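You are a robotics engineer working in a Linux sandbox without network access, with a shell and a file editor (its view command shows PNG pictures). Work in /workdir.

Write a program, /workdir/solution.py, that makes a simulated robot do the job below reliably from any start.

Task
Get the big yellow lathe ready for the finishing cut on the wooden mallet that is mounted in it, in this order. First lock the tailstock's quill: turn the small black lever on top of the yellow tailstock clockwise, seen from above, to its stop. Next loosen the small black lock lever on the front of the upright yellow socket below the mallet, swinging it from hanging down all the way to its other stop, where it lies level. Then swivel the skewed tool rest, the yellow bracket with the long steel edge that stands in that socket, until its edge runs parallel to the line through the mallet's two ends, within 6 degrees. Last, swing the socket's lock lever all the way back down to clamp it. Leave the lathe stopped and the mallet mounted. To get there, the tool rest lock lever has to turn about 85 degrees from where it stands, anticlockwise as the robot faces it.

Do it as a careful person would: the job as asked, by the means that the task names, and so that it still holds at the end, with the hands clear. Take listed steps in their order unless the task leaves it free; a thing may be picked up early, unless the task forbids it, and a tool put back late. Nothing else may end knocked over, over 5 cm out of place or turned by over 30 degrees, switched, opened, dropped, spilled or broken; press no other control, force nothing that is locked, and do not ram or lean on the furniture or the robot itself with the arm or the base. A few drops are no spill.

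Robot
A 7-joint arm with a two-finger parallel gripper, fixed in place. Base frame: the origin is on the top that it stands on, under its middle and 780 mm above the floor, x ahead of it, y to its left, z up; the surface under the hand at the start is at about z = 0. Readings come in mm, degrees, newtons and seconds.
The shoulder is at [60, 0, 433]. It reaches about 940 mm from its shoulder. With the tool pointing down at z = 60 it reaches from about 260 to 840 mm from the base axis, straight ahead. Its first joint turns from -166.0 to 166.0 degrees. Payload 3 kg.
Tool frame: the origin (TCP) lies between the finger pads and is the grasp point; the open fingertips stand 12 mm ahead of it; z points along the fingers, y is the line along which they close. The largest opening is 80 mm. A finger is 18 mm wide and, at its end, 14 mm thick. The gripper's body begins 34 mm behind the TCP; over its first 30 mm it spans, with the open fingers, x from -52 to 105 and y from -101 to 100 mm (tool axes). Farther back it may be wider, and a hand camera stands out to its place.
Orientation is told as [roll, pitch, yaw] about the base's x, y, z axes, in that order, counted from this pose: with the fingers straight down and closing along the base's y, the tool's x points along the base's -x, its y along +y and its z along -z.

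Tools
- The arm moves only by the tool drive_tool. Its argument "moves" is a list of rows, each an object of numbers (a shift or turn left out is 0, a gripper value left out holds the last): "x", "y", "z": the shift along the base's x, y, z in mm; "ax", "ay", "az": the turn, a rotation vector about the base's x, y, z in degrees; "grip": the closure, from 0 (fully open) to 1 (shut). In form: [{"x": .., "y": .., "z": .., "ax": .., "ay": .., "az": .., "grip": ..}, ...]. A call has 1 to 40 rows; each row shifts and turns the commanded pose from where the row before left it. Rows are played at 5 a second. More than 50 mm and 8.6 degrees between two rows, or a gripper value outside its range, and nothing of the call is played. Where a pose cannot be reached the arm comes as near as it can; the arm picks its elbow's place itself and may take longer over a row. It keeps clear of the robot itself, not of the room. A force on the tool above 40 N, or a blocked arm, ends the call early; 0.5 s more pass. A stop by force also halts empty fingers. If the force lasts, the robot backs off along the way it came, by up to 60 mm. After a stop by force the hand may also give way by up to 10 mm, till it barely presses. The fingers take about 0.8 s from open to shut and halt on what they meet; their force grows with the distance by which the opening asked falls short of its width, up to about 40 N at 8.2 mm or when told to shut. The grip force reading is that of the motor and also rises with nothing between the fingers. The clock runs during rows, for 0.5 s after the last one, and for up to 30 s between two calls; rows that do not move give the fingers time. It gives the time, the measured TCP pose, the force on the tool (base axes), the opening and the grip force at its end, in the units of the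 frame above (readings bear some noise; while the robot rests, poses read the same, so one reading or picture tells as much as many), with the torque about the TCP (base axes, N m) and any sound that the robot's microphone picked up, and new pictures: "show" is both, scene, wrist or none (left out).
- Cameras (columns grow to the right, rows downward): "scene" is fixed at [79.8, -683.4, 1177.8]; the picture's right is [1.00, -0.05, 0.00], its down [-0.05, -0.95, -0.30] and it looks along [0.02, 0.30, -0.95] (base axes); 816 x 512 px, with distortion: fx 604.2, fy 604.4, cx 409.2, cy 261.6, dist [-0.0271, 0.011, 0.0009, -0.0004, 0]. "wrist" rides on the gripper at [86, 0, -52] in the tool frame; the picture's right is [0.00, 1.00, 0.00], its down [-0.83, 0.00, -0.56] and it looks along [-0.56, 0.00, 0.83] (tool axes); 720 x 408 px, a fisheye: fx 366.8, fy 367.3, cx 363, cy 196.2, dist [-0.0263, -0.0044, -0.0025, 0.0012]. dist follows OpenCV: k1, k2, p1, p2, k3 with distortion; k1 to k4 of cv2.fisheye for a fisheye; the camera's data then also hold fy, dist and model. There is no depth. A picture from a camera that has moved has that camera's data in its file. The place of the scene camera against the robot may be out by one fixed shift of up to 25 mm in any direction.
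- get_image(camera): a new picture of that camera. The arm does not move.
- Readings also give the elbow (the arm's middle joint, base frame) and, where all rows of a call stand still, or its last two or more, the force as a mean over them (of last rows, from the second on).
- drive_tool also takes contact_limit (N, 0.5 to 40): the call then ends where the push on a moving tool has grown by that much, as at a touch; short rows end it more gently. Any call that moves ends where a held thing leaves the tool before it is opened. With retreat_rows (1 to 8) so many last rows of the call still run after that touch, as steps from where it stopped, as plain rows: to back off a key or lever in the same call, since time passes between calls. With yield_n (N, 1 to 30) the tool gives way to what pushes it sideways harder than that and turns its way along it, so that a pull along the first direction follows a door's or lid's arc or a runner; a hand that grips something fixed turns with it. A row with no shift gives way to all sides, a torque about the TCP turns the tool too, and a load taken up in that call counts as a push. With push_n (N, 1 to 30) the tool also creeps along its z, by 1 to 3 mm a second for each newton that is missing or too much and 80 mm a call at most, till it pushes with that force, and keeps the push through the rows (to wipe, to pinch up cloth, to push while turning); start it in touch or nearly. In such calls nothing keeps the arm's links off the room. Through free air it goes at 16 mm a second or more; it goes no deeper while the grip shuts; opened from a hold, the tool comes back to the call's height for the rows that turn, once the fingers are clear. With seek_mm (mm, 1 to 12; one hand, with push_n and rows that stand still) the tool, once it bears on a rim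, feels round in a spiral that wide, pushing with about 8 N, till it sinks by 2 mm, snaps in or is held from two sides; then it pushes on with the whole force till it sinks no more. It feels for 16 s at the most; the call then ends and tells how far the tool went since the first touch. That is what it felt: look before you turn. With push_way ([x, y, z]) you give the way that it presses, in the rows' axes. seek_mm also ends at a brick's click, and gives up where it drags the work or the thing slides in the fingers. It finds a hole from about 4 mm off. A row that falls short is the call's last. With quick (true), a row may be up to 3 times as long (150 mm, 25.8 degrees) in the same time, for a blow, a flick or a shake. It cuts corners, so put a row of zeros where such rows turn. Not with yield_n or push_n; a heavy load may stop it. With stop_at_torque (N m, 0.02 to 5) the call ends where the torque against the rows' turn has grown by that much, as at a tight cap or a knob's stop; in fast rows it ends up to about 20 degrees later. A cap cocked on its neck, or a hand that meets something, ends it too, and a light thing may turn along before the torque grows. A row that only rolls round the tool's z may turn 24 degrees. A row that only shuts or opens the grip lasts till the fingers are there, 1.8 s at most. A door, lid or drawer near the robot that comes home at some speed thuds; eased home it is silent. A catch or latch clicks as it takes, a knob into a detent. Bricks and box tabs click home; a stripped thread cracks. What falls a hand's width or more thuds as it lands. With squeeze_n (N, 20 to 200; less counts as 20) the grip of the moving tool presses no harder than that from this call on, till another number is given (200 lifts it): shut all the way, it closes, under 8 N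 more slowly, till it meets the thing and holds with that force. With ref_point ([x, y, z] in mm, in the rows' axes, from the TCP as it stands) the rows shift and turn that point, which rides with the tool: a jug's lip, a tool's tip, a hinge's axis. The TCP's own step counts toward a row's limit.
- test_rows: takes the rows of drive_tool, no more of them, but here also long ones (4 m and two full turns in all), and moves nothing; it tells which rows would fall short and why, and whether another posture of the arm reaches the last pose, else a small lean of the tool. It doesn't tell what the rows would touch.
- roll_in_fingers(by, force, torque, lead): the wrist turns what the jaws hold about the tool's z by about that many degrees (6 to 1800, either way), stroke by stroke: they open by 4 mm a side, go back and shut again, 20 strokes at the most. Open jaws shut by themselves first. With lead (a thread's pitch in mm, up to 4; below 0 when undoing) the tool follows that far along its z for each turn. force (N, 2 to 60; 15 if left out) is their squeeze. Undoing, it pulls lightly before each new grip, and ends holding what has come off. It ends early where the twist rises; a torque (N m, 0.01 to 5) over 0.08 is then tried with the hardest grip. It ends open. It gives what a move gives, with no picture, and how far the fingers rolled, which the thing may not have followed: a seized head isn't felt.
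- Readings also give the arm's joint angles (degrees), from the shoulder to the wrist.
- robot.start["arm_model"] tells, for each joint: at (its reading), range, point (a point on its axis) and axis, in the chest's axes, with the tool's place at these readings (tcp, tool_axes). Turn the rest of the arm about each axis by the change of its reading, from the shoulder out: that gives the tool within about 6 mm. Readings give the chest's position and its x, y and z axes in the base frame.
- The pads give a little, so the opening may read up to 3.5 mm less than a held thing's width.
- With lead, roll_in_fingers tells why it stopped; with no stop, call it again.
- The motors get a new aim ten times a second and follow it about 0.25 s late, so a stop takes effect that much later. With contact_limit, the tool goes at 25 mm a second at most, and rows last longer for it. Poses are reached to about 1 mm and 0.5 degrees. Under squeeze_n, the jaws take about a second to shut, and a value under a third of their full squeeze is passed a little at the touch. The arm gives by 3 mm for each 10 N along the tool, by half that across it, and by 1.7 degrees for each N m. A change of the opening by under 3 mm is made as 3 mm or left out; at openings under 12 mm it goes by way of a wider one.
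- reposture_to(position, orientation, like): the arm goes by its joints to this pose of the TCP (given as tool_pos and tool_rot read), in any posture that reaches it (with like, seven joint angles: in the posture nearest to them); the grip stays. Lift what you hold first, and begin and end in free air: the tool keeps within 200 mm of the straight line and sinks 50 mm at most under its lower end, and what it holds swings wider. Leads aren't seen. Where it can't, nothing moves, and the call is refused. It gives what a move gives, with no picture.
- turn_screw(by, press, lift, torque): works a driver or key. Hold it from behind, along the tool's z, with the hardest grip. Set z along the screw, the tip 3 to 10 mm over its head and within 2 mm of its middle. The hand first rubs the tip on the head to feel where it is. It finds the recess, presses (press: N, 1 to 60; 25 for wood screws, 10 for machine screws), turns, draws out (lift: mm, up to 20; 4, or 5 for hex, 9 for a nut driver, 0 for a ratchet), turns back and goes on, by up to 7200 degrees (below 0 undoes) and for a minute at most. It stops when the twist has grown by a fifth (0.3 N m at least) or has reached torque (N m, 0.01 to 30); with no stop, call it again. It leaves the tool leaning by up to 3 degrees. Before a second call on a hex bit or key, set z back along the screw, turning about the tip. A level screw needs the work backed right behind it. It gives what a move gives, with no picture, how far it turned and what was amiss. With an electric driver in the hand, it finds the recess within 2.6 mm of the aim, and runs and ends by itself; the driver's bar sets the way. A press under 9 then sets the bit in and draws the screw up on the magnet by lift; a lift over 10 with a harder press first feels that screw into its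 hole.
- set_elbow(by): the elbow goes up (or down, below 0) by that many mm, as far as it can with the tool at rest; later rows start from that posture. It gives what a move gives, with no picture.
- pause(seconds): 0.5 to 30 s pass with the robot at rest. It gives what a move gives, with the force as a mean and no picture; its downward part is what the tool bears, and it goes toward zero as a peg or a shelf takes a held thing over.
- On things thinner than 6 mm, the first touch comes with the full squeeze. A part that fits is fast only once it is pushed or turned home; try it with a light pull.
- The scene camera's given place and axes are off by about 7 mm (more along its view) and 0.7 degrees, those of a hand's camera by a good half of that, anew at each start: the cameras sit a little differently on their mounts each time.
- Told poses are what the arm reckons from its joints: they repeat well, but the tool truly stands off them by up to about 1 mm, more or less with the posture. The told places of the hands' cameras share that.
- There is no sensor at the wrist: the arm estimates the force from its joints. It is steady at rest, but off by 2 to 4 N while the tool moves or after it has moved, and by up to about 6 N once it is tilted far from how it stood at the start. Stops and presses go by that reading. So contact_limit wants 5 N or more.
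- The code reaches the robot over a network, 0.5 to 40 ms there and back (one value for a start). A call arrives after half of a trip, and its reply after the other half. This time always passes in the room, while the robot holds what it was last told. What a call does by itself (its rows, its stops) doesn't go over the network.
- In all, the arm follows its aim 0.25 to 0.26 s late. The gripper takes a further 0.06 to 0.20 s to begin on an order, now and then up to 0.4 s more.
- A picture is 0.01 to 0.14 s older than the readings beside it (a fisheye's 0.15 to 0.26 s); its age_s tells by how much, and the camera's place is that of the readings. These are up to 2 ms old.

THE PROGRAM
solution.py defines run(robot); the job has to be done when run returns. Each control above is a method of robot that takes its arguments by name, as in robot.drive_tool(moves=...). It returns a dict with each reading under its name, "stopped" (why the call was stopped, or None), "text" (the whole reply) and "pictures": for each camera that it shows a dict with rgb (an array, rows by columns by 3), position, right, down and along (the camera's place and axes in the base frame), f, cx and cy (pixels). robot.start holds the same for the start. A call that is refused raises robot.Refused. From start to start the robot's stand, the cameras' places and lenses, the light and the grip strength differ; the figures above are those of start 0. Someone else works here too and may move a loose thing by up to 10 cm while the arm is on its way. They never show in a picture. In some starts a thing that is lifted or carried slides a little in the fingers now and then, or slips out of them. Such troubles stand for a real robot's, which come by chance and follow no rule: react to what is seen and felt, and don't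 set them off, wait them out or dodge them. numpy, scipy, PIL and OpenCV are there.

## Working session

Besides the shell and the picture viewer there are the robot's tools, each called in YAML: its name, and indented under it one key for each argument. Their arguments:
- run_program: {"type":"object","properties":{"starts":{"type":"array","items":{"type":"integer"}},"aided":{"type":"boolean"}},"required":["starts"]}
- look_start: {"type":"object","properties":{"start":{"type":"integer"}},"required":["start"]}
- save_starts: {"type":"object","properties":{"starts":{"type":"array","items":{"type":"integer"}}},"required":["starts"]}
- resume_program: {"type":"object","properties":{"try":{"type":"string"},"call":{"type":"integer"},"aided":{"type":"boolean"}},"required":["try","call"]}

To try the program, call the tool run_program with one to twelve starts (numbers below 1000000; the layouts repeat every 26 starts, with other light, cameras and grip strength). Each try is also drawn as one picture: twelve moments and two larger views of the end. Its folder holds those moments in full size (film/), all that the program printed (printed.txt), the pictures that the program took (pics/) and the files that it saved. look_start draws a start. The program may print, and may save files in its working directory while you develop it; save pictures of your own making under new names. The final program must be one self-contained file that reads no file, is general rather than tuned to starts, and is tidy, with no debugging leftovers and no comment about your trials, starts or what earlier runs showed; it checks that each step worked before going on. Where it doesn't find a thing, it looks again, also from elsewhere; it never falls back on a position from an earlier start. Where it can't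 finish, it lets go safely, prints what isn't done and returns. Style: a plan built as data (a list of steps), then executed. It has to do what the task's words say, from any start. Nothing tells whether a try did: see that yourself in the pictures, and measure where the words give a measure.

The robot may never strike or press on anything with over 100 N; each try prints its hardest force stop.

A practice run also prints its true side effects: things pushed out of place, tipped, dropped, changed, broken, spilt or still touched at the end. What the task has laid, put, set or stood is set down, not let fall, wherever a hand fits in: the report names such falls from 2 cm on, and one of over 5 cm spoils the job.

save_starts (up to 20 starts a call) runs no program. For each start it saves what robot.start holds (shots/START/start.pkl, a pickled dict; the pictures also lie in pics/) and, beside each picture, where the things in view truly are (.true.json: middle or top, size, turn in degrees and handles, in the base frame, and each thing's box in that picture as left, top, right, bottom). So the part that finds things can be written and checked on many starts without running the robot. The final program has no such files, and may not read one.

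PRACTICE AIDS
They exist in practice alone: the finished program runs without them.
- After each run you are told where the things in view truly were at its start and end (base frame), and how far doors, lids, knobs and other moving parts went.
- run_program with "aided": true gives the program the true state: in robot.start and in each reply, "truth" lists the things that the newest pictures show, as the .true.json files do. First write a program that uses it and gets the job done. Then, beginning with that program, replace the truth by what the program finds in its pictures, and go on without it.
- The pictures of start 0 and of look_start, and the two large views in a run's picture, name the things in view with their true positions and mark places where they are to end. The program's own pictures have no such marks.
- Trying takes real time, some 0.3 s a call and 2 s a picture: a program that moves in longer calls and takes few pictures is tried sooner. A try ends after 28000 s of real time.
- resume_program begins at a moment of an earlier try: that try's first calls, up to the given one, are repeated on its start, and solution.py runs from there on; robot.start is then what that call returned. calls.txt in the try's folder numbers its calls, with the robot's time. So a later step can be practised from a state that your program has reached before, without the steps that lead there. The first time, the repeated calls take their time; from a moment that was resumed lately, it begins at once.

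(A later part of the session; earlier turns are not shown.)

run_program:
  starts: [0,1,2,13,23]
  aided: true

```text
start 0: the program ran to its end; ended at 91 s after 76 calls; force stops 0; side effects: none; picture: runs/008_start0/film.png
truly, at the start (base frame, mm): quill lock lever middle [70.0, -664.0, 410.0], turned to 80.0 degrees (shut 0.0, open 90.0); tool rest lock lever middle [132.0, -340.0, 201.0], turned to 0.0 degrees (shut 0.0, open 90.0); tool rest middle [186.0, -385.0, 318.0], turned to 19.7 degrees (shut -25.0, open 25.0); live centre middle [135.0, -572.0, 350.0], turned to 0.0 degrees (shut 0.0, open 360.0); tailstock quill middle [75.0, -632.0, 350.0], slid to -0.2 (shut -40.0, open 40.0); tailstock door middle [4.0, -633.0, 292.0], turned to -0.0 degrees (shut 0.0, open 100.0)
truly, at the end (base frame, mm): quill lock lever middle [67.0, -680.0, 410.0], turned to 0.0 degrees (shut 0.0, open 90.0); tool rest lock lever middle [131.0, -340.0, 201.0], turned to -0.0 degrees (shut 0.0, open 90.0); tool rest middle [183.0, -389.0, 317.0], turned to -5.0 degrees (shut -25.0, open 25.0); live centre middle [135.0, -572.0, 350.0], turned to -0.3 degrees (shut 0.0, open 360.0); mallet blank middle [265.0, -443.0, 350.0], turned -38.0 degrees; tailstock quill middle [75.0, -632.0, 350.0], slid to -0.2 (shut -40.0, open 40.0); tailstock door middle [3.0, -633.0, 292.0], turned to -0.0 degrees (shut 0.0, open 100.0); hexagon bar middle [443.0, -187.0, 476.0], turned -132.0 degrees; wire brush middle [489.0, -196.0, 480.0], turned -106.0 degrees; small spanner middle [521.0, -238.0, 470.0], turned -120.0 degrees; direction knob middle [396.0, -124.0, 407.0], turned to -30.0 degrees (shut -30.0, open 30.0); tool rest banjo middle [221.0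, -435.0, 131.0], slid to 1.1 (shut -30.0, open 70.0); blow gun middle [579.0, -457.0, 394.0], turned -135.0 degrees; headstock mat middle [514.0, -183.0, 467.0], turned -135.0 degrees
truly, parts that move: quill lock lever turns from 0 (shut) to 90 (open) degrees: 80 at the start, -0 to 80 on the way, 0 at the end; tool rest lock lever turns from 0 (shut) to 90 (open) degrees: 0 at the start, 0 to 90 on the way, -0 at the end; tool rest turns from -25 (shut) to 25 (open) degrees: 19.7 at the start, -5 to 19.7 on the way, -5 at the end; live centre turns from 0 (shut) to 360 (open) degrees: 0 at the start, -0.3 to 0 on the way, -0.3 at the end; tailstock quill slides from -40 (shut) to 40 (open) mm: -0.2 at the start, -0.2 to -0.2 on the way, -0.2 at the end; tailstock door turns from 0 (shut) to 100 (open) degrees: -0 at the start, -0 to -0 on the way, -0 at the end; tool rest post slides from -24 (shut) to 25 (open) mm: 0 at the start, -1.3 to 0.1 on the way, -1.3 at the end; direction knob turns from -30 (shut) to 30 (open) degrees: -30 at the start, -30 to -30 on the way, -30 at the end
quill -73 20.2 4.8 [-0.0, 0.0, 19.4]
up 78 15.1 4.2 [0.0, 90.0, 14.7]
down 2.8  [0.0, 9.3, -5.0]
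down26 3.0  [0.0, 7.2, -5.0]
down23 3.0  [0.0, 5.2, -5.0]
down20 2.9  [0.0, 2.5, -5.0]
down17 3.4  [0.0, 0.1, -5.0]
down 8 19.3 9.3 [0.0, -0.0, -5.0]

start 1: the program ran to its end; ended at 92 s after 76 calls; force stops 0; side effects: none; picture: runs/008_start1/film.png
truly, at the start (base frame, mm): quill lock lever middle [105.0, -699.0, 410.0], turned to 80.0 degrees (shut 0.0, open 90.0); tool rest lock lever middle [167.0, -376.0, 201.0], turned to 0.0 degrees (shut 0.0, open 90.0); tool rest middle [221.0, -420.0, 318.0], turned to 19.7 degrees (shut -25.0, open 25.0); mallet blank middle [303.0, -481.0, 349.0], turned 42.0 degrees; live centre middle [170.0, -607.0, 350.0], turned to 0.0 degrees (shut 0.0, open 360.0); wire brush middle [524.0, -231.0, 480.0], turned -106.0 degrees; small spanner middle [557.0, -273.0, 470.0], turned -120.0 degrees; direction knob middle [431.0, -160.0, 407.0], turned to -30.0 degrees (shut -30.0, open 30.0); tailstock quill middle [110.0, -668.0, 350.0], slid to -0.2 (shut -40.0, open 40.0); headstock mat middle [549.0, -219.0, 467.0], turned -135.0 degrees; indexing bar middle [509.0, -156.0, 475.0], turned -135.0 degrees
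truly, at the end (base frame, mm): quill lock lever middle [103.0, -715.0, 410.0], turned to 0.0 degrees (shut 0.0, open 90.0); tool rest lock lever middle [167.0, -375.0, 201.0], turned to -0.0 degrees (shut 0.0, open 90.0); tool rest middle [218.0, -425.0, 317.0], turned to -4.7 degrees (shut -25.0, open 25.0); live centre middle [170.0, -607.0, 350.0], turned to -0.1 degrees (shut 0.0, open 360.0); mallet blank middle [300.0, -478.0, 350.0], turned -37.0 degrees; tailstock quill middle [110.0, -668.0, 350.0], slid to -0.2 (shut -40.0, open 40.0); tailstock door middle [39.0, -668.0, 292.0], turned to -0.0 degrees (shut 0.0, open 100.0); hexagon bar middle [478.0, -222.0, 476.0], turned -132.0 degrees; wire brush middle [524.0, -231.0, 480.0], turned -106.0 degrees; small spanner middle [557.0, -273.0, 470.0], turned -120.0 degrees; direction knob middle [431.0, -160.0, 407.0], turned to -30.0 degrees (shut -30.0, open 30.0); tool rest banjo middle [257.0, -471.0, 131.0], slid to 1.1 (shut -30.0, open 70.0); blow gun middle [615.0, -493.0, 394.0], turned -135.0 degrees; headstock mat middle [549.0, -219.0, 467.0], turned -135.0 degrees
truly, parts that move: quill lock lever turns from 0 (shut) to 90 (open) degrees: 80 at the start, -0 to 80 on the way, 0 at the end; tool rest lock lever turns from 0 (shut) to 90 (open) degrees: 0 at the start, 0 to 90 on the way, -0 at the end; tool rest turns from -25 (shut) to 25 (open) degrees: 19.7 at the start, -4.7 to 19.7 on the way, -4.7 at the end; live centre turns from 0 (shut) to 360 (open) degrees: 0 at the start, -0.1 to 0 on the way, -0.1 at the end; direction knob turns from -30 (shut) to 30 (open) degrees: -30 at the start, -30 to -30 on the way, -30 at the end; tailstock quill slides from -40 (shut) to 40 (open) mm: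 -0.2 at the start, -0.2 to -0.2 on the way, -0.2 at the end; tailstock door turns from 0 (shut) to 100 (open) degrees: -0 at the start, -0 to -0 on the way, -0 at the end; tool rest banjo slides from -30 (shut) to 70 (open) mm: 0.7 at the start, 0.7 to 1.1 on the way, 1.1 at the end
quill -73 17.4 4.9 [-0.0, 0.0, 19.4]
up 81 16.3 5.9 [0.0, 90.0, 14.7]
down 11 17.6 7.8 [0.0, -0.0, -4.7]

start 2: the program ran to its end; ended at 91 s after 76 calls; force stops 0; side effects: none; picture: runs/008_start2/film.png
truly, at the start (base frame, mm): quill lock lever middle [141.0, -664.0, 410.0], turned to 80.0 degrees (shut 0.0, open 90.0); tool rest lock lever middle [202.0, -340.0, 201.0], turned to 0.0 degrees (shut 0.0, open 90.0); tool rest middle [256.0, -385.0, 318.0], turned to 19.7 degrees (shut -25.0, open 25.0); mallet blank middle [338.0, -446.0, 349.0], turned 42.0 degrees; hexagon bar middle [513.0, -187.0, 476.0], turned -132.0 degrees; wire brush middle [560.0, -196.0, 480.0], turned -106.0 degrees; small spanner middle [592.0, -238.0, 470.0], turned -120.0 degrees; indexing bar middle [545.0, -120.0, 475.0], turned -135.0 degrees; headstock mat middle [584.0, -183.0, 467.0], turned -135.0 degrees; live centre middle [206.0, -572.0, 350.0], turned to 0.0 degrees (shut 0.0, open 360.0); stop button middle [471.0, -143.0, 305.0], slid to -0.0 (shut 0.0, open 4.0); start button middle [508.0, -105.0, 305.0], slid to -0.0 (shut 0.0, open 4.0); tailstock quill middle [146.0, -632.0, 350.0], slid to -0.2 (shut -40.0, open 40.0); centre drift middle [633.0, -139.0, 474.0], turned -110.0 degrees
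truly, at the end (base frame, mm): quill lock lever middle [138.0, -680.0, 410.0], turned to 0.0 degrees (shut 0.0, open 90.0); tool rest lock lever middle [202.0, -340.0, 201.0], turned to -0.0 degrees (shut 0.0, open 90.0); tool rest middle [254.0, -389.0, 317.0], turned to -4.9 degrees (shut -25.0, open 25.0); live centre middle [206.0, -572.0, 350.0], turned to -0.1 degrees (shut 0.0, open 360.0); mallet blank middle [335.0, -443.0, 350.0], turned -38.0 degrees; tailstock quill middle [145.0, -632.0, 350.0], slid to -0.2 (shut -40.0, open 40.0); tailstock door middle [74.0, -633.0, 292.0], turned to -0.0 degrees (shut 0.0, open 100.0); hexagon bar middle [513.0, -187.0, 476.0], turned -132.0 degrees; wire brush middle [560.0, -196.0, 480.0], turned -106.0 degrees; small spanner middle [592.0, -238.0, 470.0], turned -120.0 degrees; direction knob middle [467.0, -124.0, 407.0], turned to -30.0 degrees (shut -30.0, open 30.0); tool rest banjo middle [292.0, -435.0, 131.0], slid to 1.2 (shut -30.0, open 70.0); headstock mat middle [584.0, -183.0, 467.0], turned -135.0 degrees
truly, parts that move: quill lock lever turns from 0 (shut) to 90 (open) degrees: 80 at the start, -0 to 80 on the way, 0 at the end; tool rest lock lever turns from 0 (shut) to 90 (open) degrees: 0 at the start, 0 to 90 on the way, -0 at the end; tool rest turns from -25 (shut) to 25 (open) degrees: 19.7 at the start, -4.9 to 19.7 on the way, -4.9 at the end; live centre turns from 0 (shut) to 360 (open) degrees: 0 at the start, -0.1 to 0 on the way, -0.1 at the end; stop button slides from 0 (shut) to 4 (open) mm: -0 at the start, -0 to -0 on the way, -0 at the end; start button slides from 0 (shut) to 4 (open) mm: -0 at the start, -0 to -0 on the way, -0 at the end; tailstock quill slides from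 -40 (shut) to 40 (open) mm: -0.2 at the start, -0.2 to -0.2 on the way, -0.2 at the end; tailstock door turns from 0 (shut) to 100 (open) degrees: -0 at the start, -0 to -0 on the way, -0 at the end
quill -76 21.1 5.6 [-0.0, 0.0, 19.3]
up 75 15.3 2.9 [0.0, 90.0, 14.7]
down 2.9  [0.0, 8.3, -4.9]
down26 3.3  [0.0, 6.0, -4.9]
down23 2.8  [0.0, 3.1, -4.9]
down17 3.1  [0.0, -0.0, -4.9]
down 8 17.3 9.3 [0.0, -0.0, -4.9]

start 13: the program ran to its end; ended at 92 s after 76 calls; force stops 0; side effects: tool rest was forced against its lock; picture: runs/008_start13/film.png
truly, at the start (base frame, mm): quill lock lever middle [420.0, 519.0, 410.0], turned to 80.0 degrees (shut 0.0, open 90.0); tool rest lock lever middle [148.0, 334.0, 201.0], turned to 0.0 degrees (shut 0.0, open 90.0); tool rest middle [141.0, 403.0, 318.0], turned to 19.7 degrees (shut -25.0, open 25.0)
truly, at the end (base frame, mm): quill lock lever middle [433.0, 528.0, 410.0], turned to 0.0 degrees (shut 0.0, open 90.0); tool rest lock lever middle [148.0, 333.0, 201.0], turned to -0.0 degrees (shut 0.0, open 90.0); tool rest middle [146.0, 405.0, 316.0], turned to -4.3 degrees (shut -25.0, open 25.0); live centre middle [309.0, 500.0, 350.0], turned to 0.7 degrees (shut 0.0, open 360.0); mallet blank middle [126.0, 500.0, 350.0], turned 103.0 degrees; tailstock quill middle [394.0, 500.0, 350.0], slid to -0.2 (shut -40.0, open 40.0); tailstock door middle [445.0, 450.0, 292.0], turned to -0.0 degrees (shut 0.0, open 100.0); hexagon bar middle [-181.0, 445.0, 476.0], turned 3.0 degrees; wire brush middle [-207.0, 484.0, 480.0], turned 29.0 degrees; small spanner middle [-200.0, 537.0, 470.0], turned 15.0 degrees; direction knob middle [-192.0, 368.0, 407.0], turned to -30.0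 degrees (shut -30.0, open 30.0); tool rest banjo middle [151.0, 464.0, 131.0], slid to 1.1 (shut -30.0, open 70.0); blow gun middle [-86.0, 733.0, 394.0], turned 0.0 degrees; headstock mat middle [-233.0, 493.0, 467.0], turned 0.0 degrees
truly, parts that move: quill lock lever turns from 0 (shut) to 90 (open) degrees: 80 at the start, -0 to 80 on the way, 0 at the end; tool rest lock lever turns from 0 (shut) to 90 (open) degrees: 0 at the start, 0 to 90 on the way, -0 at the end; tool rest turns from -25 (shut) to 25 (open) degrees: 19.7 at the start, -4.3 to 19.7 on the way, -4.3 at the end; live centre turns from 0 (shut) to 360 (open) degrees: 0 at the start, -0.1 to 0.7 on the way, 0.7 at the end; tailstock quill slides from -40 (shut) to 40 (open) mm: -0.2 at the start, -0.2 to -0.2 on the way, -0.2 at the end; tailstock door turns from 0 (shut) to 100 (open) degrees: -0 at the start, -0 to -0 on the way, -0 at the end; tool rest banjo slides from -30 (shut) to 70 (open) mm: 0.7 at the start, 0.7 to 1.1 on the way, 1.1 at the end; direction knob turns from -30 (shut) to 30 (open) degrees: -30 at the start, -30 to -30 on the way, -30 at the end
quill -73 17.4 4.3 [-0.0, 0.0, 19.4]
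up 81 15.9 4.4 [0.0, 90.0, 16.6]
down 11 18.8 8.1 [0.0, -0.0, -4.3]

start 23: the program ran to its end; ended at 56 s after 55 calls; force stops 0; side effects: tool rest is still touched; picture: runs/008_start23/film.png
truly, at the start (base frame, mm): quill lock lever middle [519.0, -320.0, 410.0], turned to 80.0 degrees (shut 0.0, open 90.0); tool rest lock lever middle [334.0, -48.0, 201.0], turned to 0.0 degrees (shut 0.0, open 90.0); tool rest middle [403.0, -41.0, 318.0], turned to 19.7 degrees (shut -25.0, open 25.0); tailstock quill middle [500.0, -294.0, 350.0], slid to -0.2 (shut -40.0, open 40.0); tailstock door middle [450.0, -345.0, 292.0], turned to -0.0 degrees (shut 0.0, open 100.0); live centre middle [500.0, -209.0, 350.0], turned to -0.0 degrees (shut 0.0, open 360.0); tailstock hand wheel middle [503.0, -500.0, 348.0], turned to -14.1 degrees (shut -3600.0, open 3600.0); tailstock middle [495.0, -374.0, 203.0], slid to 0.0 (shut -160.0, open 200.0)
truly, at the end (base frame, mm): quill lock lever middle [528.0, -333.0, 410.0], turned to -0.0 degrees (shut 0.0, open 90.0); tool rest lock lever middle [333.0, -48.0, 201.0], turned to 0.0 degrees (shut 0.0, open 90.0); tool rest middle [403.0, -41.0, 318.0], turned to 19.3 degrees (shut -25.0, open 25.0); mallet blank middle [504.0, -26.0, 349.0], turned 65.0 degrees; tool rest post middle [392.0, -48.0, 213.0], slid to 0.1 (shut -24.0, open 25.0); stop button middle [384.0, 282.0, 305.0], slid to -0.0 (shut 0.0, open 4.0); direction knob middle [368.0, 292.0, 407.0], turned to -30.0 degrees (shut -30.0, open 30.0); tool rest banjo middle [464.0, -52.0, 131.0], slid to 1.1 (shut -30.0, open 70.0); hexagon bar middle [445.0, 281.0, 476.0], turned -87.0 degrees; start button middle [384.0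, 335.0, 305.0], slid to -0.0 (shut 0.0, open 4.0); banjo lock lever middle [322.0, -138.0, 115.0], turned to -0.0 degrees (shut 0.0, open 50.0); live centre middle [500.0, -209.0, 350.0], turned to -0.1 degrees (shut 0.0, open 360.0); belt cover hand nut middle [378.0, 292.0, 152.0], turned to 0.0 degrees (shut 0.0, open 360.0); wire brush middle [484.0, 307.0, 480.0], turned -61.0 degrees; small spanner middle [537.0, 300.0, 470.0], turned -75.0 degrees; headstock mat middle [493.0, 333.0, 467.0], turned -90.0 degrees
truly, parts that move: quill lock lever turns from 0 (shut) to 90 (open) degrees: 80 at the start, -0 to 80 on the way, -0 at the end; tool rest lock lever turns from 0 (shut) to 90 (open) degrees: 0 at the start, 0 to 0 on the way, 0 at the end; tool rest turns from -25 (shut) to 25 (open) degrees: 19.7 at the start, 19.3 to 19.7 on the way, 19.3 at the end; tailstock quill slides from -40 (shut) to 40 (open) mm: -0.2 at the start, -0.2 to -0.2 on the way, -0.2 at the end; tailstock door turns from 0 (shut) to 100 (open) degrees: -0 at the start, -0 to -0 on the way, -0 at the end; live centre turns from 0 (shut) to 360 (open) degrees: -0 at the start, -0.1 to -0 on the way, -0.1 at the end; tailstock hand wheel turns from -3600 (shut) to 3600 (open) degrees: -14.1 at the start, -14.1 to -14.1 on the way, -14.1 at the end; tailstock slides from -160 (shut) to 200 (open) mm: 0 at the start, 0 to 0 on the way, 0 at the end
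quill -73 21.8 5.2 [-0.0, 0.0, 19.3]
sv 57.7  [-0.0, 0.0, 19.3]
pre 107.9  [-0.0, 0.0, 19.3]
pre 181.0  [-0.0, 0.0, 19.3]
in 211.5  [-0.0, 0.0, 19.3]
up 179.3  [-0.0, 0.0, 19.3]
up69 179.2  [-0.0, 0.0, 19.3]
up72 179.5  [-0.0, 0.0, 19.3]
up75 179.0  [-0.0, 0.0, 19.3]
up78 178.8  [-0.0, 0.0, 19.3]
up81 179.5  [-0.0, 0.0, 19.3]
up84 179.2  [-0.0, 0.0, 19.3]
up87 179.5  [-0.0, 0.0, 19.3]
up90 179.0  [-0.0, 0.0, 19.3]
up93 179.3  [-0.0, 0.0, 19.3]
up 93 1.6 -171.3 [-0.0, 0.0, 19.3]
out 179.8  [-0.0, 0.0, 19.3]
pre 75.5  [-0.0, 0.0, 19.3]
sv 66.0  [-0.0, 0.0, 19.3]
push 48.4 stopped in row 1: the force on the tool changed by as much a [-0.0, 0.0, 19.3]
STOP
```

```bash
cd /workdir; cat runs/008_start13/log.txt | cut -c1-200; echo; head -22 runs/008_start23/log.txt | cut -c1-200; ls runs/008_start13
```

```text
over 3.6 [-48.9 -45.2 559.3] e 1.3 F [ 0.9  0.7 -1.3] [42, -14, 28, 112, 3, 90, -21] elbow [118.  367.  757.1]  [80.0, 0.0, 19.7]
qv 6.7 [-265.3 -119.8  495.6] e 0.7 F [1.9 0.7 0. ] [36, 12, 22, 94, -5, 75, -32] elbow [ -9.  285.  726.1]  [80.0, 0.0, 19.7]
qabove 9.2 [-238.8 -107.3  470.3] e 0.3 F [ 1.4 -3.  -2.2] [35, 8, 23, 104, -3, 69, -31] elbow [ 11.1 298.9 736. ]  [80.0, 0.0, 19.7]
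qin 11.9 [-239.  -107.   417.6] e 0.5 F [ 1.3 -1.8  1.2] [35, 10, 23, 109, -4, 62, -30] elbow [  1.9 292.1 732. ]  [80.0, 0.0, 19.7]
quill 14.9 [-254.7 -162.1  419.2] e 1.7 F [6.4 5.1 2.6] [38, 20, 23, 95, -8, 66, -27] elbow [-32.  256.  705.1]  [12.5, 0.0, 19.6]
quill-58 15.6 [-257.3 -164.   419.4] e 1.9 F [6.8 4.9 2.2] [38, 20, 23, 95, -8, 66, -27] elbow [-34. 254. 703.]  [9.0, 0.0, 19.6]
quill-61 16.3 [-259.4 -166.1  419.8] e 2.3 F [7.6 2.4 2.1] [39, 21, 23, 94, -9, 67, -27] elbow [-35.9 252.1 701. ]  [6.6, 0.0, 19.5]
quill-64 17.1 [-261.1 -167.2  419.5] e 2.4 F [8.4 0.3 3.2] [39, 21, 23, 93, -9, 67, -27] elbow [-37.2 250.9 700.1]  [4.6, 0.0, 19.5]
quill-67 17.8 [-263.8 -168.4  419.7] e 2.3 F [8.4 2.4 3.4] [39, 22, 23, 93, -9, 67, -27] elbow [-39.  249.8 698.1]  [1.8, 0.0, 19.5]
quill-70 18.5 [-265.2 -168.7  419.7] e 2.9 F [10.1  3.6  3.2] [39, 22, 22, 92, -9, 67, -27] elbow [-40.1 249.  698. ]  [-0.0, 0.0, 19.4]
quill-73 19.2 [-265.4 -169.7  419.7] e 4.9 F [15.9  7.2  4.4] [39, 22, 22, 92, -9, 67, -27] elbow [-40. 249. 697.]  [-0.0, 0.0, 19.4]
qout 20.4 [-258.4 -164.9  480.2] e 0.6 F [ 1.2 -1.1 -0.8] [39, 19, 23, 87, -8, 75, -28] elbow [-28.9 257.  707. ]  [-0.0, 0.0, 19.4]
qv 21.3 [-265.3 -119.4  494.8] e 0.7 F [ 1.4 -2.3 -0.8] [35, 12, 23, 95, -5, 74, -32] elbow [ -8.1 287.  726.7]  [-0.0, 0.0, 19.4]
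front 24.6 [-129.8   99.3  469.9] e 0.7 F [-1.2 -2.2 -1. ] [38, -36, 14, 146, 8, 69, -64] elbow [192.9 449.1 737.1]  [-0.0, 0.0, 19.4]
sv 27.5 [-60.2 109.9 309.8] e 0.3 F [ 2.6 -0.6 -1. ] [54, -34, 1, 174, 50, 37, -105] elbow [152.  477.  741.8]  [-0.0, 0.0, 19.4]
pre 29.9 [-129.7  109.7  260.3] e 0.5 F [ 1.4 -1.1  1. ] [53, 0, -24, 156, 67, 67, -139] elbow [ 15.1 351.9 749. ]  [-0.0, 0.0, 19.4]
pre 32.6 [-38.5  79.  184.4] e 0.6 F [ 2.  -3.2  1. ] [59, 11, -14, 160, 90, 62, -155] elbow [ -1.  283.  727.9]  [-0.0, 0.0, 19.4]
in 35.8 [-14.9  52.3 164.6] e 0.8 F [-2.1 -0.3  1.6] [62, 16, -10, 158, 99, 61, -157] elbow [ -1. 254. 715.]  [-0.0, 0.0, 19.4]
up 39.5 [-78.3  55.2 184.1] e 4.0 F [ 7.   6.1 -5.5] [60, 15, -16, 153, 87, 64, -151] elbow [-12.1 267.  717.9]  [0.0, 79.1, 16.7]
up69 40.2 [-79.5  55.1 185.9] e 4.0 F [ 7.5  7.3 -6.3] [60, 15, -17, 153, 87, 64, -151] elbow [-11.7 269.1 719.1]  [0.0, 81.4, 16.7]
up72 41.0 [-80.3  55.2 187.8] e 4.2 F [ 6.4  7.5 -6.5] [59, 14, -17, 153, 86, 64, -150] elbow [-11.  270.2 719.1]  [0.0, 83.9, 16.7]
up75 41.7 [-81.7  55.  190.6] e 3.5 F [ 6.6  6.1 -7.2] [59, 14, -17, 153, 86, 64, -150] elbow [-10.  273.1 721.2]  [0.0, 87.7, 16.7]
up78 42.4 [-82.2  54.9 192.5] e 3.7 F [ 5.9  5.8 -9.1] [59, 14, -17, 153, 86, 64, -150] elbow [ -9. 275. 722.]  [0.0, 90.0, 16.6]
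up81 43.1 [-82.6  55.1 193.1] e 5.2 F [  9.2   5.6 -14.5] [59, 13, -17, 153, 86, 64, -150] elbow [ -9. 275. 722.]  [0.0, 90.0, 16.6]
out 44.3 [-104.5   82.9  204.6] e 0.8 F [ 1.2 -2.4  0. ] [56, 11, -20, 154, 79, 66, -148] elbow [-13.  293.  728.2]  [0.0, 90.0, 16.6]
pre 45.2 [-129.3  109.8  259.8] e 0.8 F [ 1.2 -2.4  0. ] [52, 0, -24, 156, 67, 68, -139] elbow [ 14.  351.  748.9]  [0.0, 90.0, 16.6]
sv 47.6 [-60.5 109.7 310.3] e 0.7 F [-0.3 -2.9 -2.4] [53, -34, 3, 174, 51, 37, -105] elbow [157.  475.  741.1]  [0.0, 90.0, 16.6]
over 51.4 [-49.7 -44.8 560.2] e 0.4 F [ 2.1  0.  -0.4] [28, -17, 39, 112, 6, 90, -24] elbow [137.9 359.9 753.9]  [0.0, 90.0, 16.6]
rest 54.4 [ 99.1  64.1 449.7] e 1.3 F [-0.3 -3.   1. ] [50, -51, 35, 152, 28, 76, -24] elbow [256.  517.1 684. ]  [0.0, 90.0, 16.6]
down 59.1 [100.9  65.2 344.8] e 0.9 F [ 0.4 -1.2 -0.8] [51, -43, 44, 162, 34, 57, -24] elbow [240.9 491.  704.2]  [0.0, 90.0, 16.6]
push 62.4 [100.   -4.3 345.8] e 0.9 F [0.3 1.2 0.1] [41, -30, 51, 152, 30, 52, -21] elbow [214.1 417.  733.1]  [0.0, 90.0, -4.3]
up 63.9 [ 99.5  15.9 468.9] e 1.5 F [ 2.6 -0.2 -0.8] [48, -41, 37, 143, 24, 73, -20] elbow [231.  475.9 714. ]  [0.0, 90.0, -4.3]
over 65.6 [-50.1 -45.2 560.5] e 0.5 F [ 3.6 -0.9 -0.3] [34, -15, 34, 111, 5, 91, -23] elbow [127.9 363.1 756.1]  [0.0, 90.0, -4.3]
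pre2 70.4 [-102.1   71.7  253.5] e 0.5 F [ 1.  -0.9 -2.1] [54, 1, -17, 156, 75, 64, -139] elbow [ 17.7 337.  747. ]  [0.0, 90.0, -4.3]
in 73.6 [-79.3  44.5 233.1] e 1.0 F [-1.7  0.7  1. ] [57, 6, -14, 155, 82, 62, -142] elbow [ 12.  310.1 739.8]  [0.0, 90.0, -4.3]
down 77.5 [-65.   46.4 162.7] e 3.0 F [-2.8 -0.7  6.9] [56, 19, -11, 152, 91, 63, -154] elbow [-24.1 250.9 706.1]  [0.0, 8.0, -4.3]
down26 78.3 [-62.9  46.5 161.1] e 3.0 F [-3.6 -3.1  6.1] [56, 19, -10, 152, 92, 63, -154] elbow [-24.  249.9 705. ]  [0.0, 5.2, -4.3]
down23 79.0 [-60.6  46.3 159.7] e 2.8 F [-5.3 -1.6  5.6] [57, 19, -10, 152, 92, 62, -154] elbow [-24.  248.9 705.2]  [0.0, 3.0, -4.3]
down20 79.7 [-58.1  46.3 158.9] e 2.8 F [-6.8  2.8  5.8] [57, 19, -10, 152, 93, 62, -154] elbow [-23.1 247.9 704.1]  [0.0, -0.0, -4.3]
down17 80.5 [-57.6  46.4 158.6] e 4.8 F [-9.7  1.8  7.7] [57, 19, -10, 152, 93, 62, -154] elbow [-23.9 247.9 704.1]  [0.0, -0.0, -4.3]
down14 81.2 [-56.8  46.6 158.7] e 6.7 F [-12.7   1.5   6.3] [57, 19, -10, 152, 93, 62, -155] elbow [-23.1 248.1 704.1]  [0.0, -0.0, -4.3]
down11 81.9 [-55.8  46.6 158.6] e 8.3 F [-17.6   1.2   7.5] [57, 19, -10, 152, 93, 62, -154] elbow [-23.1 248.1 704.1]  [0.0, -0.0, -4.3]
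out 83.0 [-83.1  72.6 179.2] e 0.7 F [ 1.6 -2.7 -0.3] [53, 15, -13, 154, 85, 64, -152] elbow [-21.9 275.1 717. ]  [0.0, -0.0, -4.3]
pre 84.3 [-129.3  110.1  260.4] e 0.8 F [-0.3 -2.1 -0.1] [48, 0, -19, 156, 67, 68, -139] elbow [ 15.2 351.8 749. ]  [0.0, -0.0, -4.3]
sv 86.7 [-60.3 109.8 309.5] e 0.6 F [-0.6 -1.7 -1.2] [54, -34, 2, 174, 50, 37, -105] elbow [153.  476.  741.8]  [0.0, -0.0, -4.3]
over 90.6 [-50.  -44.9 559.7] e 0.3 F [0.6 0.1 0.1] [28, -16, 40, 111, 6, 91, -25] elbow [139.1 358.1 754. ]  [0.0, -0.0, -4.3]

over 2.7 [-49.4 -44.6 560. ] e 0.7 F [-0.6  0.9  1.3] [-7, -24, -5, 123, -4, 91, -11] elbow [ 47.9 388.  754.9]  [80.0, 0.0, 19.7]
qv 5.8 [-265.4 -120.6  495.1] e 0.7 F [ 0.4  0.  -0.4] [-14, -2, -20, 111, -1, 71, -34] elbow [  3.8 274.  750.9]  [80.0, 0.0, 19.7]
qabove 7.8 [-238.7 -106.7  469.5] e 0.7 F [-2.1 -0.1  0.2] [-14, -6, -19, 119, -2, 66, -32] elbow [ 12.1 293.9 754.8]  [80.0, 0.0, 19.7]
qin 10.4 [-239.1 -107.2  418.4] e 0.4 F [-0.9 -0.6  1.3] [-14, -3, -19, 124, -1, 59, -32] elbow [  7.7 280.2 753.2]  [80.0, 0.0, 19.7]
quill 13.4 [-254.5 -162.1  418.2] e 1.3 F [4.2 4.1 2.7] [-14, 6, -18, 113, 2, 61, -33] elbow [ -4.  229.2 738.1]  [11.8, 0.0, 19.6]
quill-58 14.2 [-257.  -165.1  418.1] e 1.8 F [4.6 3.2 3.6] [-14, 7, -18, 112, 2, 61, -34] elbow [ -5.2 224.9 737. ]  [7.5, 0.0, 19.5]
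quill-61 14.9 [-259.2 -166.7  418.4] e 1.9 F [4.2 2.4 2.7] [-14, 7, -18, 112, 3, 61, -34] elbow [ -6. 223. 736.]  [5.6, 0.0, 19.5]
quill-64 15.6 [-260.9 -167.2  418.3] e 2.1 F [7.1 3.8 3.4] [-14, 8, -18, 111, 3, 61, -34] elbow [ -5.9 222.1 736. ]  [3.6, 0.0, 19.4]
quill-67 16.3 [-263.9 -168.7  418.2] e 1.6 F [5.6 2.1 2.9] [-14, 8, -19, 111, 3, 62, -34] elbow [ -7.2 220.  734.9]  [-0.0, 0.0, 19.4]
quill-70 17.0 [-264.  -168.7  418.2] e 3.6 F [11.7  5.9  4.1] [-14, 8, -19, 111, 3, 62, -34] elbow [ -7.2 220.  734.9]  [-0.0, 0.0, 19.4]
quill-73 17.8 [-264.5 -169.5  418.6] e 5.5 F [19.3 11.   5.2] [-14, 8, -19, 110, 3, 62, -34] elbow [ -7.8 219.  734. ]  [-0.0, 0.0, 19.3]
qout 18.9 [-258.4 -164.4  480.2] e 0.3 F [-1.3  0.8 -0.1] [-14, 5, -18, 106, 2, 70, -33] elbow [ -1.8 238.  742. ]  [-0.0, 0.0, 19.3]
qv 19.8 [-264.7 -120.3  494.2] e 0.9 F [-1.3  0.3 -0.1] [-15, -2, -20, 112, -1, 70, -34] elbow [  4.  275.  751.9]  [-0.0, 0.0, 19.3]
front 23.4 [-130.2  100.7  470.1] e 0.7 F [-0.6 -0.3 -0.2] [-18, -52, -16, 155, -13, 76, -45] elbow [ 89.1 529.  691. ]  [-0.0, 0.0, 19.3]
sv 26.3 [-83.7 105.4 362.4] e 57.7 F [-0.3 -0.2 -0.7] [12, -99, -65, 174, -58, 82, -20] elbow [-91.  627.  419.9]  [-0.0, 0.0, 19.3]
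pre 28.1 [-85.7 105.3 358.3] e 107.9 F [-0.8  0.6 -0.3] [11, -99, -67, 174, -59, 82, -21] elbow [-86.  629.  414.9]  [-0.0, 0.0, 19.3]
pre 29.8 [-85.8 104.1 357.4] e 181.0 F [-1.   0.3  0.4] [11, -99, -67, 174, -59, 82, -21] elbow [-87.2 629.  415.9]  [-0.0, 0.0, 19.3]
in 31.6 [-85.8 104.2 357.4] e 211.5 F [-0.9  0.3  0.3] [11, -99, -67, 174, -59, 82, -21] elbow [-87.2 629.  415.9]  [-0.0, 0.0, 19.3]
up 32.4 [-85.8 104.1 357.4] e 179.3 F [-0.9  0.3  0.4] [11, -99, -67, 174, -59, 82, -21] elbow [-87.2 629.  415.9]  [-0.0, 0.0, 19.3]
up69 33.1 [-86.6 104.3 359.4] e 179.2 F [-1.   0.5 -0.2] [10, -97, -66, 174, -58, 80, -22] elbow [-83.1 631.  426.8]  [-0.0, 0.0, 19.3]
up72 33.8 [-88.5 104.2 362. ] e 179.5 F [-1.1 -0.9 -0.5] [10, -96, -65, 174, -56, 79, -23] elbow [-79. 633. 437.]  [-0.0, 0.0, 19.3]
up75 34.5 [-88.2 104.4 363.8] e 179.0 F [-1.6 -0.1 -1. ] [9, -94, -64, 174, -55, 78, -24] elbow [-75.  634.2 446. ]  [-0.0, 0.0, 19.3]
calls.txt
f0.pkl
film
film.png
l0.pkl
l3.pkl
log.txt
o0.pkl
o1.pkl
o2.pkl
o3.pkl
p0.pkl
p1.pkl
p2.pkl
pics
printed.txt
q0.pkl
q1.pkl
s0.pkl
s1.pkl
s2.pkl
solution.py
```

```bash
cd /workdir; cat runs/008_start0/log.txt | cut -c1-200 | tail -38
```

```text
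quill-67 16.2 [-263.9 -168.9  419.3] e 2.2 F [7.1 4.2 2.1] [-100, 27, 18, 84, -9, 71, -36] elbow [ 29.1 207.2 677.9]  [0.4, 0.0, 19.4]
quill-70 16.9 [-264.5 -169.6  419.5] e 3.5 F [13.   7.1  2.7] [-100, 27, 18, 83, -9, 71, -36] elbow [ 28.3 206.6 678. ]  [-0.0, 0.0, 19.4]
quill-73 17.6 [-264.7 -170.2  419.9] e 5.7 F [18.   9.9  3. ] [-100, 28, 18, 83, -9, 71, -36] elbow [ 28.4 206.5 677. ]  [-0.0, 0.0, 19.4]
qout 18.7 [-258.4 -165.1  479.7] e 0.9 F [-1.2  0.4 -1.7] [-99, 25, 17, 78, -7, 78, -37] elbow [ 39.  211.6 687.1]  [-0.0, 0.0, 19.4]
qv 20.1 [-264.8 -119.3  495.6] e 0.9 F [ 0.8 -0.2 -1.1] [-103, 18, 16, 86, -5, 76, -41] elbow [ 58.1 239.1 710.1]  [-0.0, 0.0, 19.4]
front 23.5 [-130.   100.1  470.2] e 0.2 F [-0.6  0.2 -1.3] [-109, -27, 11, 140, 5, 67, -76] elbow [260.8 367.  751.8]  [-0.0, 0.0, 19.4]
sv 26.1 [-59.7 109.6 310.1] e 0.5 F [-0.6 -0.9  0.2] [-94, -23, -8, 164, 40, 44, -117] elbow [220.5 391.8 755.9]  [-0.0, 0.0, 19.4]
pre 28.7 [-130.2  109.7  260.2] e 0.4 F [ 1.2 -0.5 -0.1] [-96, 12, -23, 140, 58, 78, -140] elbow [ 62.9 289.2 727. ]  [-0.0, 0.0, 19.4]
pre 31.1 [-37.5  79.1 184.7] e 0.4 F [-0.1  0.2 -0.1] [-93, 16, -14, 150, 72, 68, -152] elbow [ 53.  255.3 714.1]  [-0.0, 0.0, 19.4]
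in 34.3 [-15.5  52.5 163.8] e 0.9 F [-0.4  0.3 -0.3] [-90, 20, -11, 150, 79, 66, -154] elbow [ 48.7 232.7 702.8]  [-0.0, 0.0, 19.4]
up 38.0 [-79.4  54.5 185. ] e 2.5 F [ 6.   4.2 -5.3] [-93, 20, -15, 142, 71, 69, -148] elbow [ 38.8 241.1 700.9]  [0.0, 82.8, 14.7]
up69 38.7 [-80.4  54.5 186.6] e 2.8 F [ 5.9  4.8 -5. ] [-93, 20, -15, 142, 71, 70, -148] elbow [ 39.5 241.7 702.1]  [0.0, 85.3, 14.7]
up72 39.4 [-81.6  54.4 188.7] e 2.6 F [ 5.7  3.8 -5.5] [-93, 20, -15, 142, 71, 70, -147] elbow [ 40.9 243.2 703. ]  [0.0, 87.7, 14.7]
up75 40.1 [-83.1  54.2 190.4] e 2.8 F [ 3.4  2.3 -6.1] [-93, 20, -15, 142, 71, 70, -147] elbow [ 41.  243.1 704.1]  [0.0, 90.0, 14.7]
up78 40.8 [-83.3  54.2 190.7] e 4.5 F [  2.7   2.5 -14.9] [-92, 20, -15, 142, 71, 69, -147] elbow [ 41.4 243.8 703.9]  [0.0, 90.0, 14.7]
out 42.0 [-103.2   82.4  202.9] e 0.6 F [ 1.6 -1.3  0.3] [-95, 19, -18, 142, 66, 73, -146] elbow [ 39.5 256.  706.9]  [0.0, 90.0, 14.7]
pre 43.0 [-130.4  110.2  260.6] e 0.7 F [-0.6 -0.4  0.7] [-96, 11, -23, 141, 58, 78, -140] elbow [ 64.3 290.6 727.9]  [0.0, 90.0, 14.7]
sv 45.4 [-59.9 109.7 310. ] e 0.3 F [-1.3  0.5 -1.3] [-92, -23, -10, 164, 40, 44, -117] elbow [216.4 393.2 756. ]  [0.0, 90.0, 14.7]
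over 49.5 [-50.3 -45.4 560.2] e 0.6 F [ 1.1  0.5 -0.2] [-103, -14, 26, 112, 0, 89, -33] elbow [210.6 321.1 758. ]  [0.0, 90.0, 14.7]
rest 52.6 [ 99.3  65.5 450. ] e 0.9 F [-0.4  0.1 -0.7] [-92, -52, 24, 156, 20, 75, -37] elbow [362.2 465.1 685.8]  [0.0, 90.0, 14.7]
down 57.3 [ 99.6  64.7 345.3] e 0.6 F [0.5 1.2 0. ] [-90, -45, 31, 168, 26, 56, -37] elbow [340.8 442.6 708. ]  [0.0, 90.0, 14.7]
push 60.6 [100.2  -4.2 345.1] e 0.3 F [-0.9  0.8  0.1] [-95, -31, 37, 157, 24, 50, -32] elbow [302.6 378.9 738. ]  [0.0, 90.0, -5.0]
up 62.1 [100.2  15.1 469.4] e 0.6 F [ 0.9 -0.1 -2. ] [-94, -44, 28, 148, 20, 73, -33] elbow [340.8 430.1 712.1]  [0.0, 90.0, -5.0]
over 63.8 [-51.2 -45.5 559.9] e 1.3 F [ 0.3  0.4 -1.8] [-105, -14, 27, 112, 1, 89, -34] elbow [212.9 318.8 757.2]  [0.0, 90.0, -5.0]
pre2 68.8 [-101.7   72.   253.7] e 0.6 F [ 0.4 -0.9 -0.8] [-99, 10, -13, 144, 62, 72, -139] elbow [ 71.4 287.9 731.1]  [0.0, 90.0, -5.0]
in 72.1 [-79.1  46.1 233.3] e 0.9 F [ 0.5 -0.5  0.2] [-96, 12, -11, 145, 68, 69, -141] elbow [ 67.2 272.4 725. ]  [0.0, 90.0, -5.0]
down 76.0 [-65.6  45.1 161.2] e 2.8 F [-2.9 -0.9  3.3] [-99, 24, -6, 142, 74, 66, -150] elbow [ 21.1 239.  690.1]  [0.0, 9.3, -5.0]
down26 76.7 [-63.5  45.3 160.4] e 3.0 F [-4.3 -1.5  3.8] [-99, 24, -6, 143, 74, 66, -150] elbow [ 22.1 238.4 690. ]  [0.0, 7.2, -5.0]
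down23 77.4 [-61.2  45.  158.9] e 3.0 F [-4.7 -1.8  2.2] [-99, 24, -6, 143, 74, 66, -150] elbow [ 21.8 238.4 689. ]  [0.0, 5.2, -5.0]
down20 78.2 [-58.5  44.5 157.6] e 2.9 F [-4.5 -1.4  1.9] [-99, 24, -6, 143, 75, 65, -151] elbow [ 21.9 236.7 689.1]  [0.0, 2.5, -5.0]
down17 78.9 [-56.5  44.5 157.2] e 3.4 F [-5.2 -1.6  1.3] [-99, 24, -6, 143, 75, 65, -151] elbow [ 22.7 236.1 688.9]  [0.0, 0.1, -5.0]
down14 79.6 [-55.4  44.7 157.1] e 4.9 F [-10.   -3.    2.3] [-98, 24, -6, 144, 75, 65, -151] elbow [ 23.5 237.  690.1]  [0.0, -0.0, -5.0]
down11 80.3 [-55.   45.  157.1] e 7.0 F [-13.8  -4.    4.2] [-98, 24, -6, 144, 75, 65, -151] elbow [ 23.5 237.  690.1]  [0.0, -0.0, -5.0]
down8 81.0 [-54.7  45.3 157.5] e 9.4 F [-18.7  -2.5   5.4] [-98, 23, -6, 144, 75, 65, -151] elbow [ 23.5 237.  690.1]  [0.0, -0.0, -5.0]
out 82.2 [-81.3  71.8 178.6] e 0.9 F [ 0.1 -1.   0.6] [-101, 21, -10, 143, 69, 68, -149] elbow [ 27.6 255.3 699.9]  [0.0, -0.0, -5.0]
pre 83.3 [-129.8  110.   259.2] e 0.8 F [ 0.5 -2.3 -1.4] [-104, 11, -16, 141, 57, 76, -139] elbow [ 61.6 297.8 729. ]  [0.0, -0.0, -5.0]
sv 85.7 [-60.4 109.7 310.3] e 0.6 F [ 0.2 -0.4 -0.7] [-98, -23, -3, 164, 42, 46, -118] elbow [224.7 381.7 756.2]  [0.0, -0.0, -5.0]
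over 89.5 [-49.5 -45.4 560.3] e 0.7 F [-0.6  1.2 -1.6] [-112, -15, 33, 112, 2, 89, -35] elbow [220.5 314.  755.9]  [0.0, -0.0, -5.0]
```

```bash
cd /workdir; cut -c1-70 runs/008_start13/calls.txt | awk 'NR>18' | paste - - | column -t -s$'\t' | head -40; echo 'def run(robot): pass' > solution.py
```

```text
bash: column: command not found
```

View /workdir/runs/008_start13/film.png

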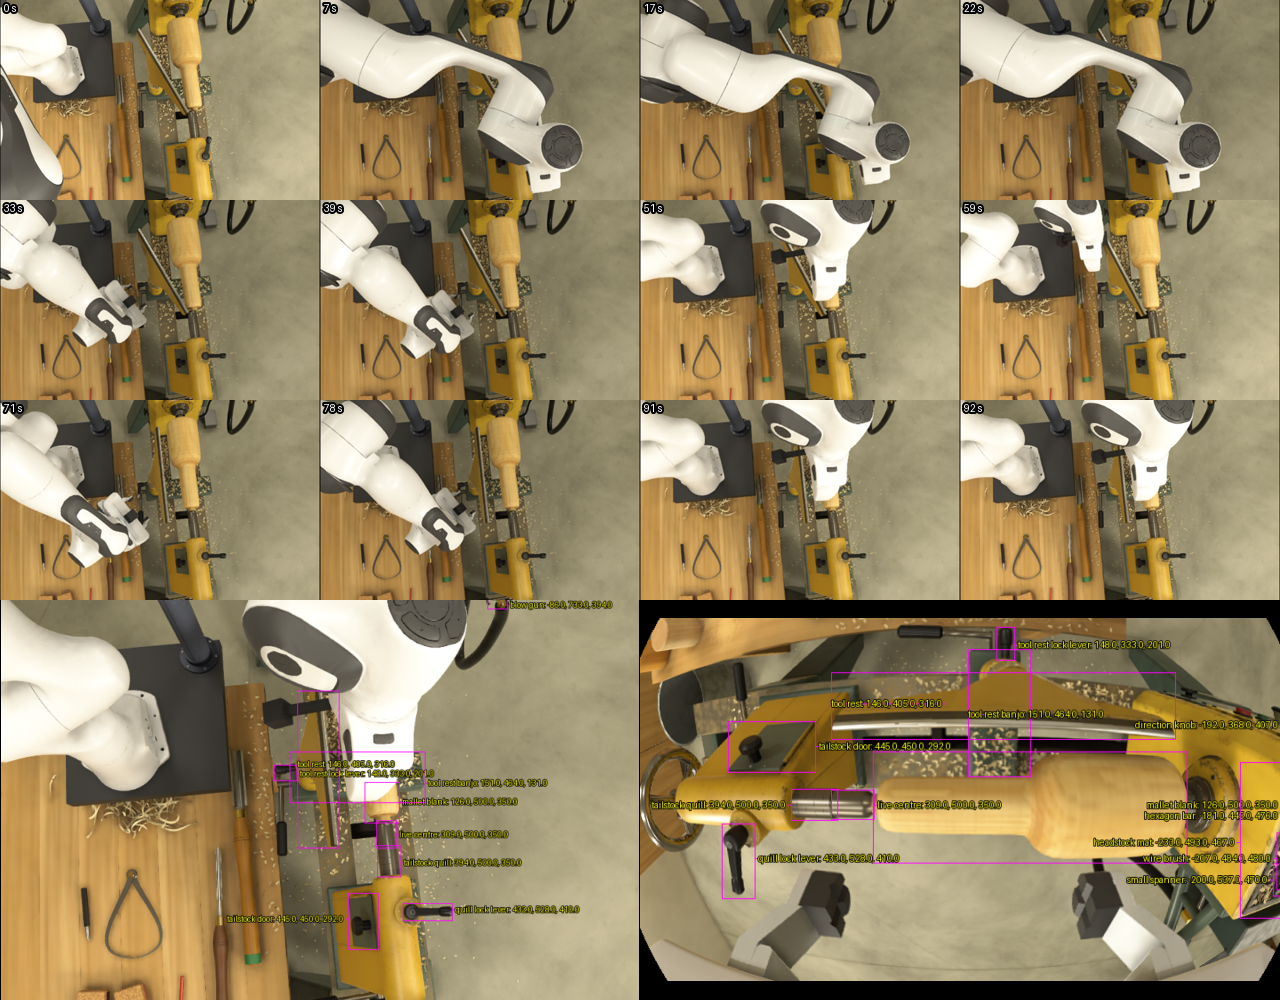

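```bash
cd /workdir; cut -c1-48 runs/008_start13/calls.txt | awk 'NR>16' | paste - - - ; cat solution.py
```

```text
17 21.3 s drive_tool	18 22.3 s pause	19 22.3 s get_image
20 24.6 s drive_tool	21 25.7 s pause	22 25.7 s get_image
23 27.5 s drive_tool	24 28.6 s pause	25 28.6 s get_image
26 29.9 s drive_tool	27 30.9 s pause	28 31.0 s get_image
29 32.6 s drive_tool	30 33.6 s pause	31 33.6 s get_image
32 35.8 s drive_tool	33 39.5 s drive_tool	34 40.2 s drive_tool
35 41.0 s drive_tool	36 41.7 s drive_tool	37 42.4 s drive_tool
38 43.1 s drive_tool	39 44.3 s drive_tool	40 45.2 s drive_tool
41 46.2 s pause	42 46.2 s get_image	43 47.6 s drive_tool
44 48.6 s pause	45 48.6 s get_image	46 51.4 s drive_tool
47 52.4 s pause	48 52.4 s get_image	49 54.4 s drive_tool
50 59.1 s drive_tool	51 62.4 s drive_tool	52 63.9 s drive_tool
53 65.6 s drive_tool	54 66.7 s pause	55 66.7 s get_image
56 70.4 s drive_tool	57 71.4 s pause	58 71.5 s get_image
59 73.6 s drive_tool	60 77.5 s drive_tool	61 78.3 s drive_tool
62 79.0 s drive_tool	63 79.7 s drive_tool	64 80.5 s drive_tool
65 81.2 s drive_tool	66 81.9 s drive_tool	67 83.0 s drive_tool
68 84.3 s drive_tool	69 85.3 s pause	70 85.4 s get_image
71 86.7 s drive_tool	72 87.8 s pause	73 87.8 s get_image
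74 90.6 s drive_tool	75 91.6 s pause	76 91.7 s get_image
def run(robot): pass
```

resume_program:
  try: "runs/008_start13"
  call: 33
  aided: true

```text
start 13: the program ran to its end; ended at 40 s after 0 calls; force stops 0; side effects: rest lock is still touched; tool rest was forced against its lock; rest lock does not stay where it was left; picture: runs/009_start13/film.png
truly, at the start (base frame, mm): quill lock lever middle [420.0, 519.0, 410.0], turned to 80.0 degrees (shut 0.0, open 90.0); tool rest lock lever middle [148.0, 334.0, 201.0], turned to 0.0 degrees (shut 0.0, open 90.0); tool rest middle [141.0, 403.0, 318.0], turned to 19.7 degrees (shut -25.0, open 25.0)
truly, at the end (base frame, mm): quill lock lever middle [433.0, 528.0, 410.0], turned to 0.0 degrees (shut 0.0, open 90.0); tool rest lock lever middle [162.0, 333.0, 212.0], turned to 79.1 degrees (shut 0.0, open 90.0); tool rest middle [141.0, 403.0, 318.0], turned to 16.7 degrees (shut -25.0, open 25.0); banjo lock lever middle [238.0, 322.0, 115.0], turned to -0.0 degrees (shut 0.0, open 50.0); tool rest post middle [148.0, 392.0, 213.0], slid to -0.3 (shut -24.0, open 25.0); tool rest banjo middle [151.0, 464.0, 131.0], slid to 1.1 (shut -30.0, open 70.0); banjo clamp block middle [153.0, 491.0, 84.0], slid to -2.3 (shut -170.0, open 130.0); roughing gouge middle [280.0, 226.0, 19.0], turned -179.0 degrees; live centre middle [309.0, 500.0, 350.0], turned to 0.7 degrees (shut 0.0, open 360.0); tailstock door middle [445.0, 450.0, 292.0], turned to -0.0 degrees (shut 0.0, open 100.0); mallet blank middle [126.0, 500.0, 350.0], turned 104.0 degrees; tailstock quill middle [394.0, 500.0, 350.0], slid to -0.2 (shut -40.0, open 40.0); tailstock middle [474.0, 495.0,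 203.0], slid to 0.0 (shut -160.0, open 200.0); tailstock lock lever middle [587.0, 398.0, 155.0], turned to -0.0 degrees (shut 0.0, open 55.0); spindle gouge middle [471.0, 162.0, 16.0], turned 178.0 degrees; outside calipers middle [386.0, -5.0, 1.0], turned 0.0 degrees
truly, parts that move: quill lock lever turns from 0 (shut) to 90 (open) degrees: 80 at the start, -0 to 80 on the way, 0 at the end; tool rest lock lever turns from 0 (shut) to 90 (open) degrees: 0 at the start, 0 to 79.1 on the way, 79.1 at the end; tool rest turns from -25 (shut) to 25 (open) degrees: 19.7 at the start, 16.7 to 19.7 on the way, 16.7 at the end; live centre turns from 0 (shut) to 360 (open) degrees: 0 at the start, -0.1 to 0.7 on the way, 0.7 at the end; tailstock quill slides from -40 (shut) to 40 (open) mm: -0.2 at the start, -0.2 to -0.2 on the way, -0.2 at the end; tailstock door turns from 0 (shut) to 100 (open) degrees: -0 at the start, -0 to -0 on the way, -0 at the end; tool rest banjo slides from -30 (shut) to 70 (open) mm: 0.7 at the start, 0.7 to 1.1 on the way, 1.1 at the end; tailstock hand wheel turns from -3600 (shut) to 3600 (open) degrees: -14.1 at the start, -14.1 to -14.1 on the way, -14.1 at the end
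```

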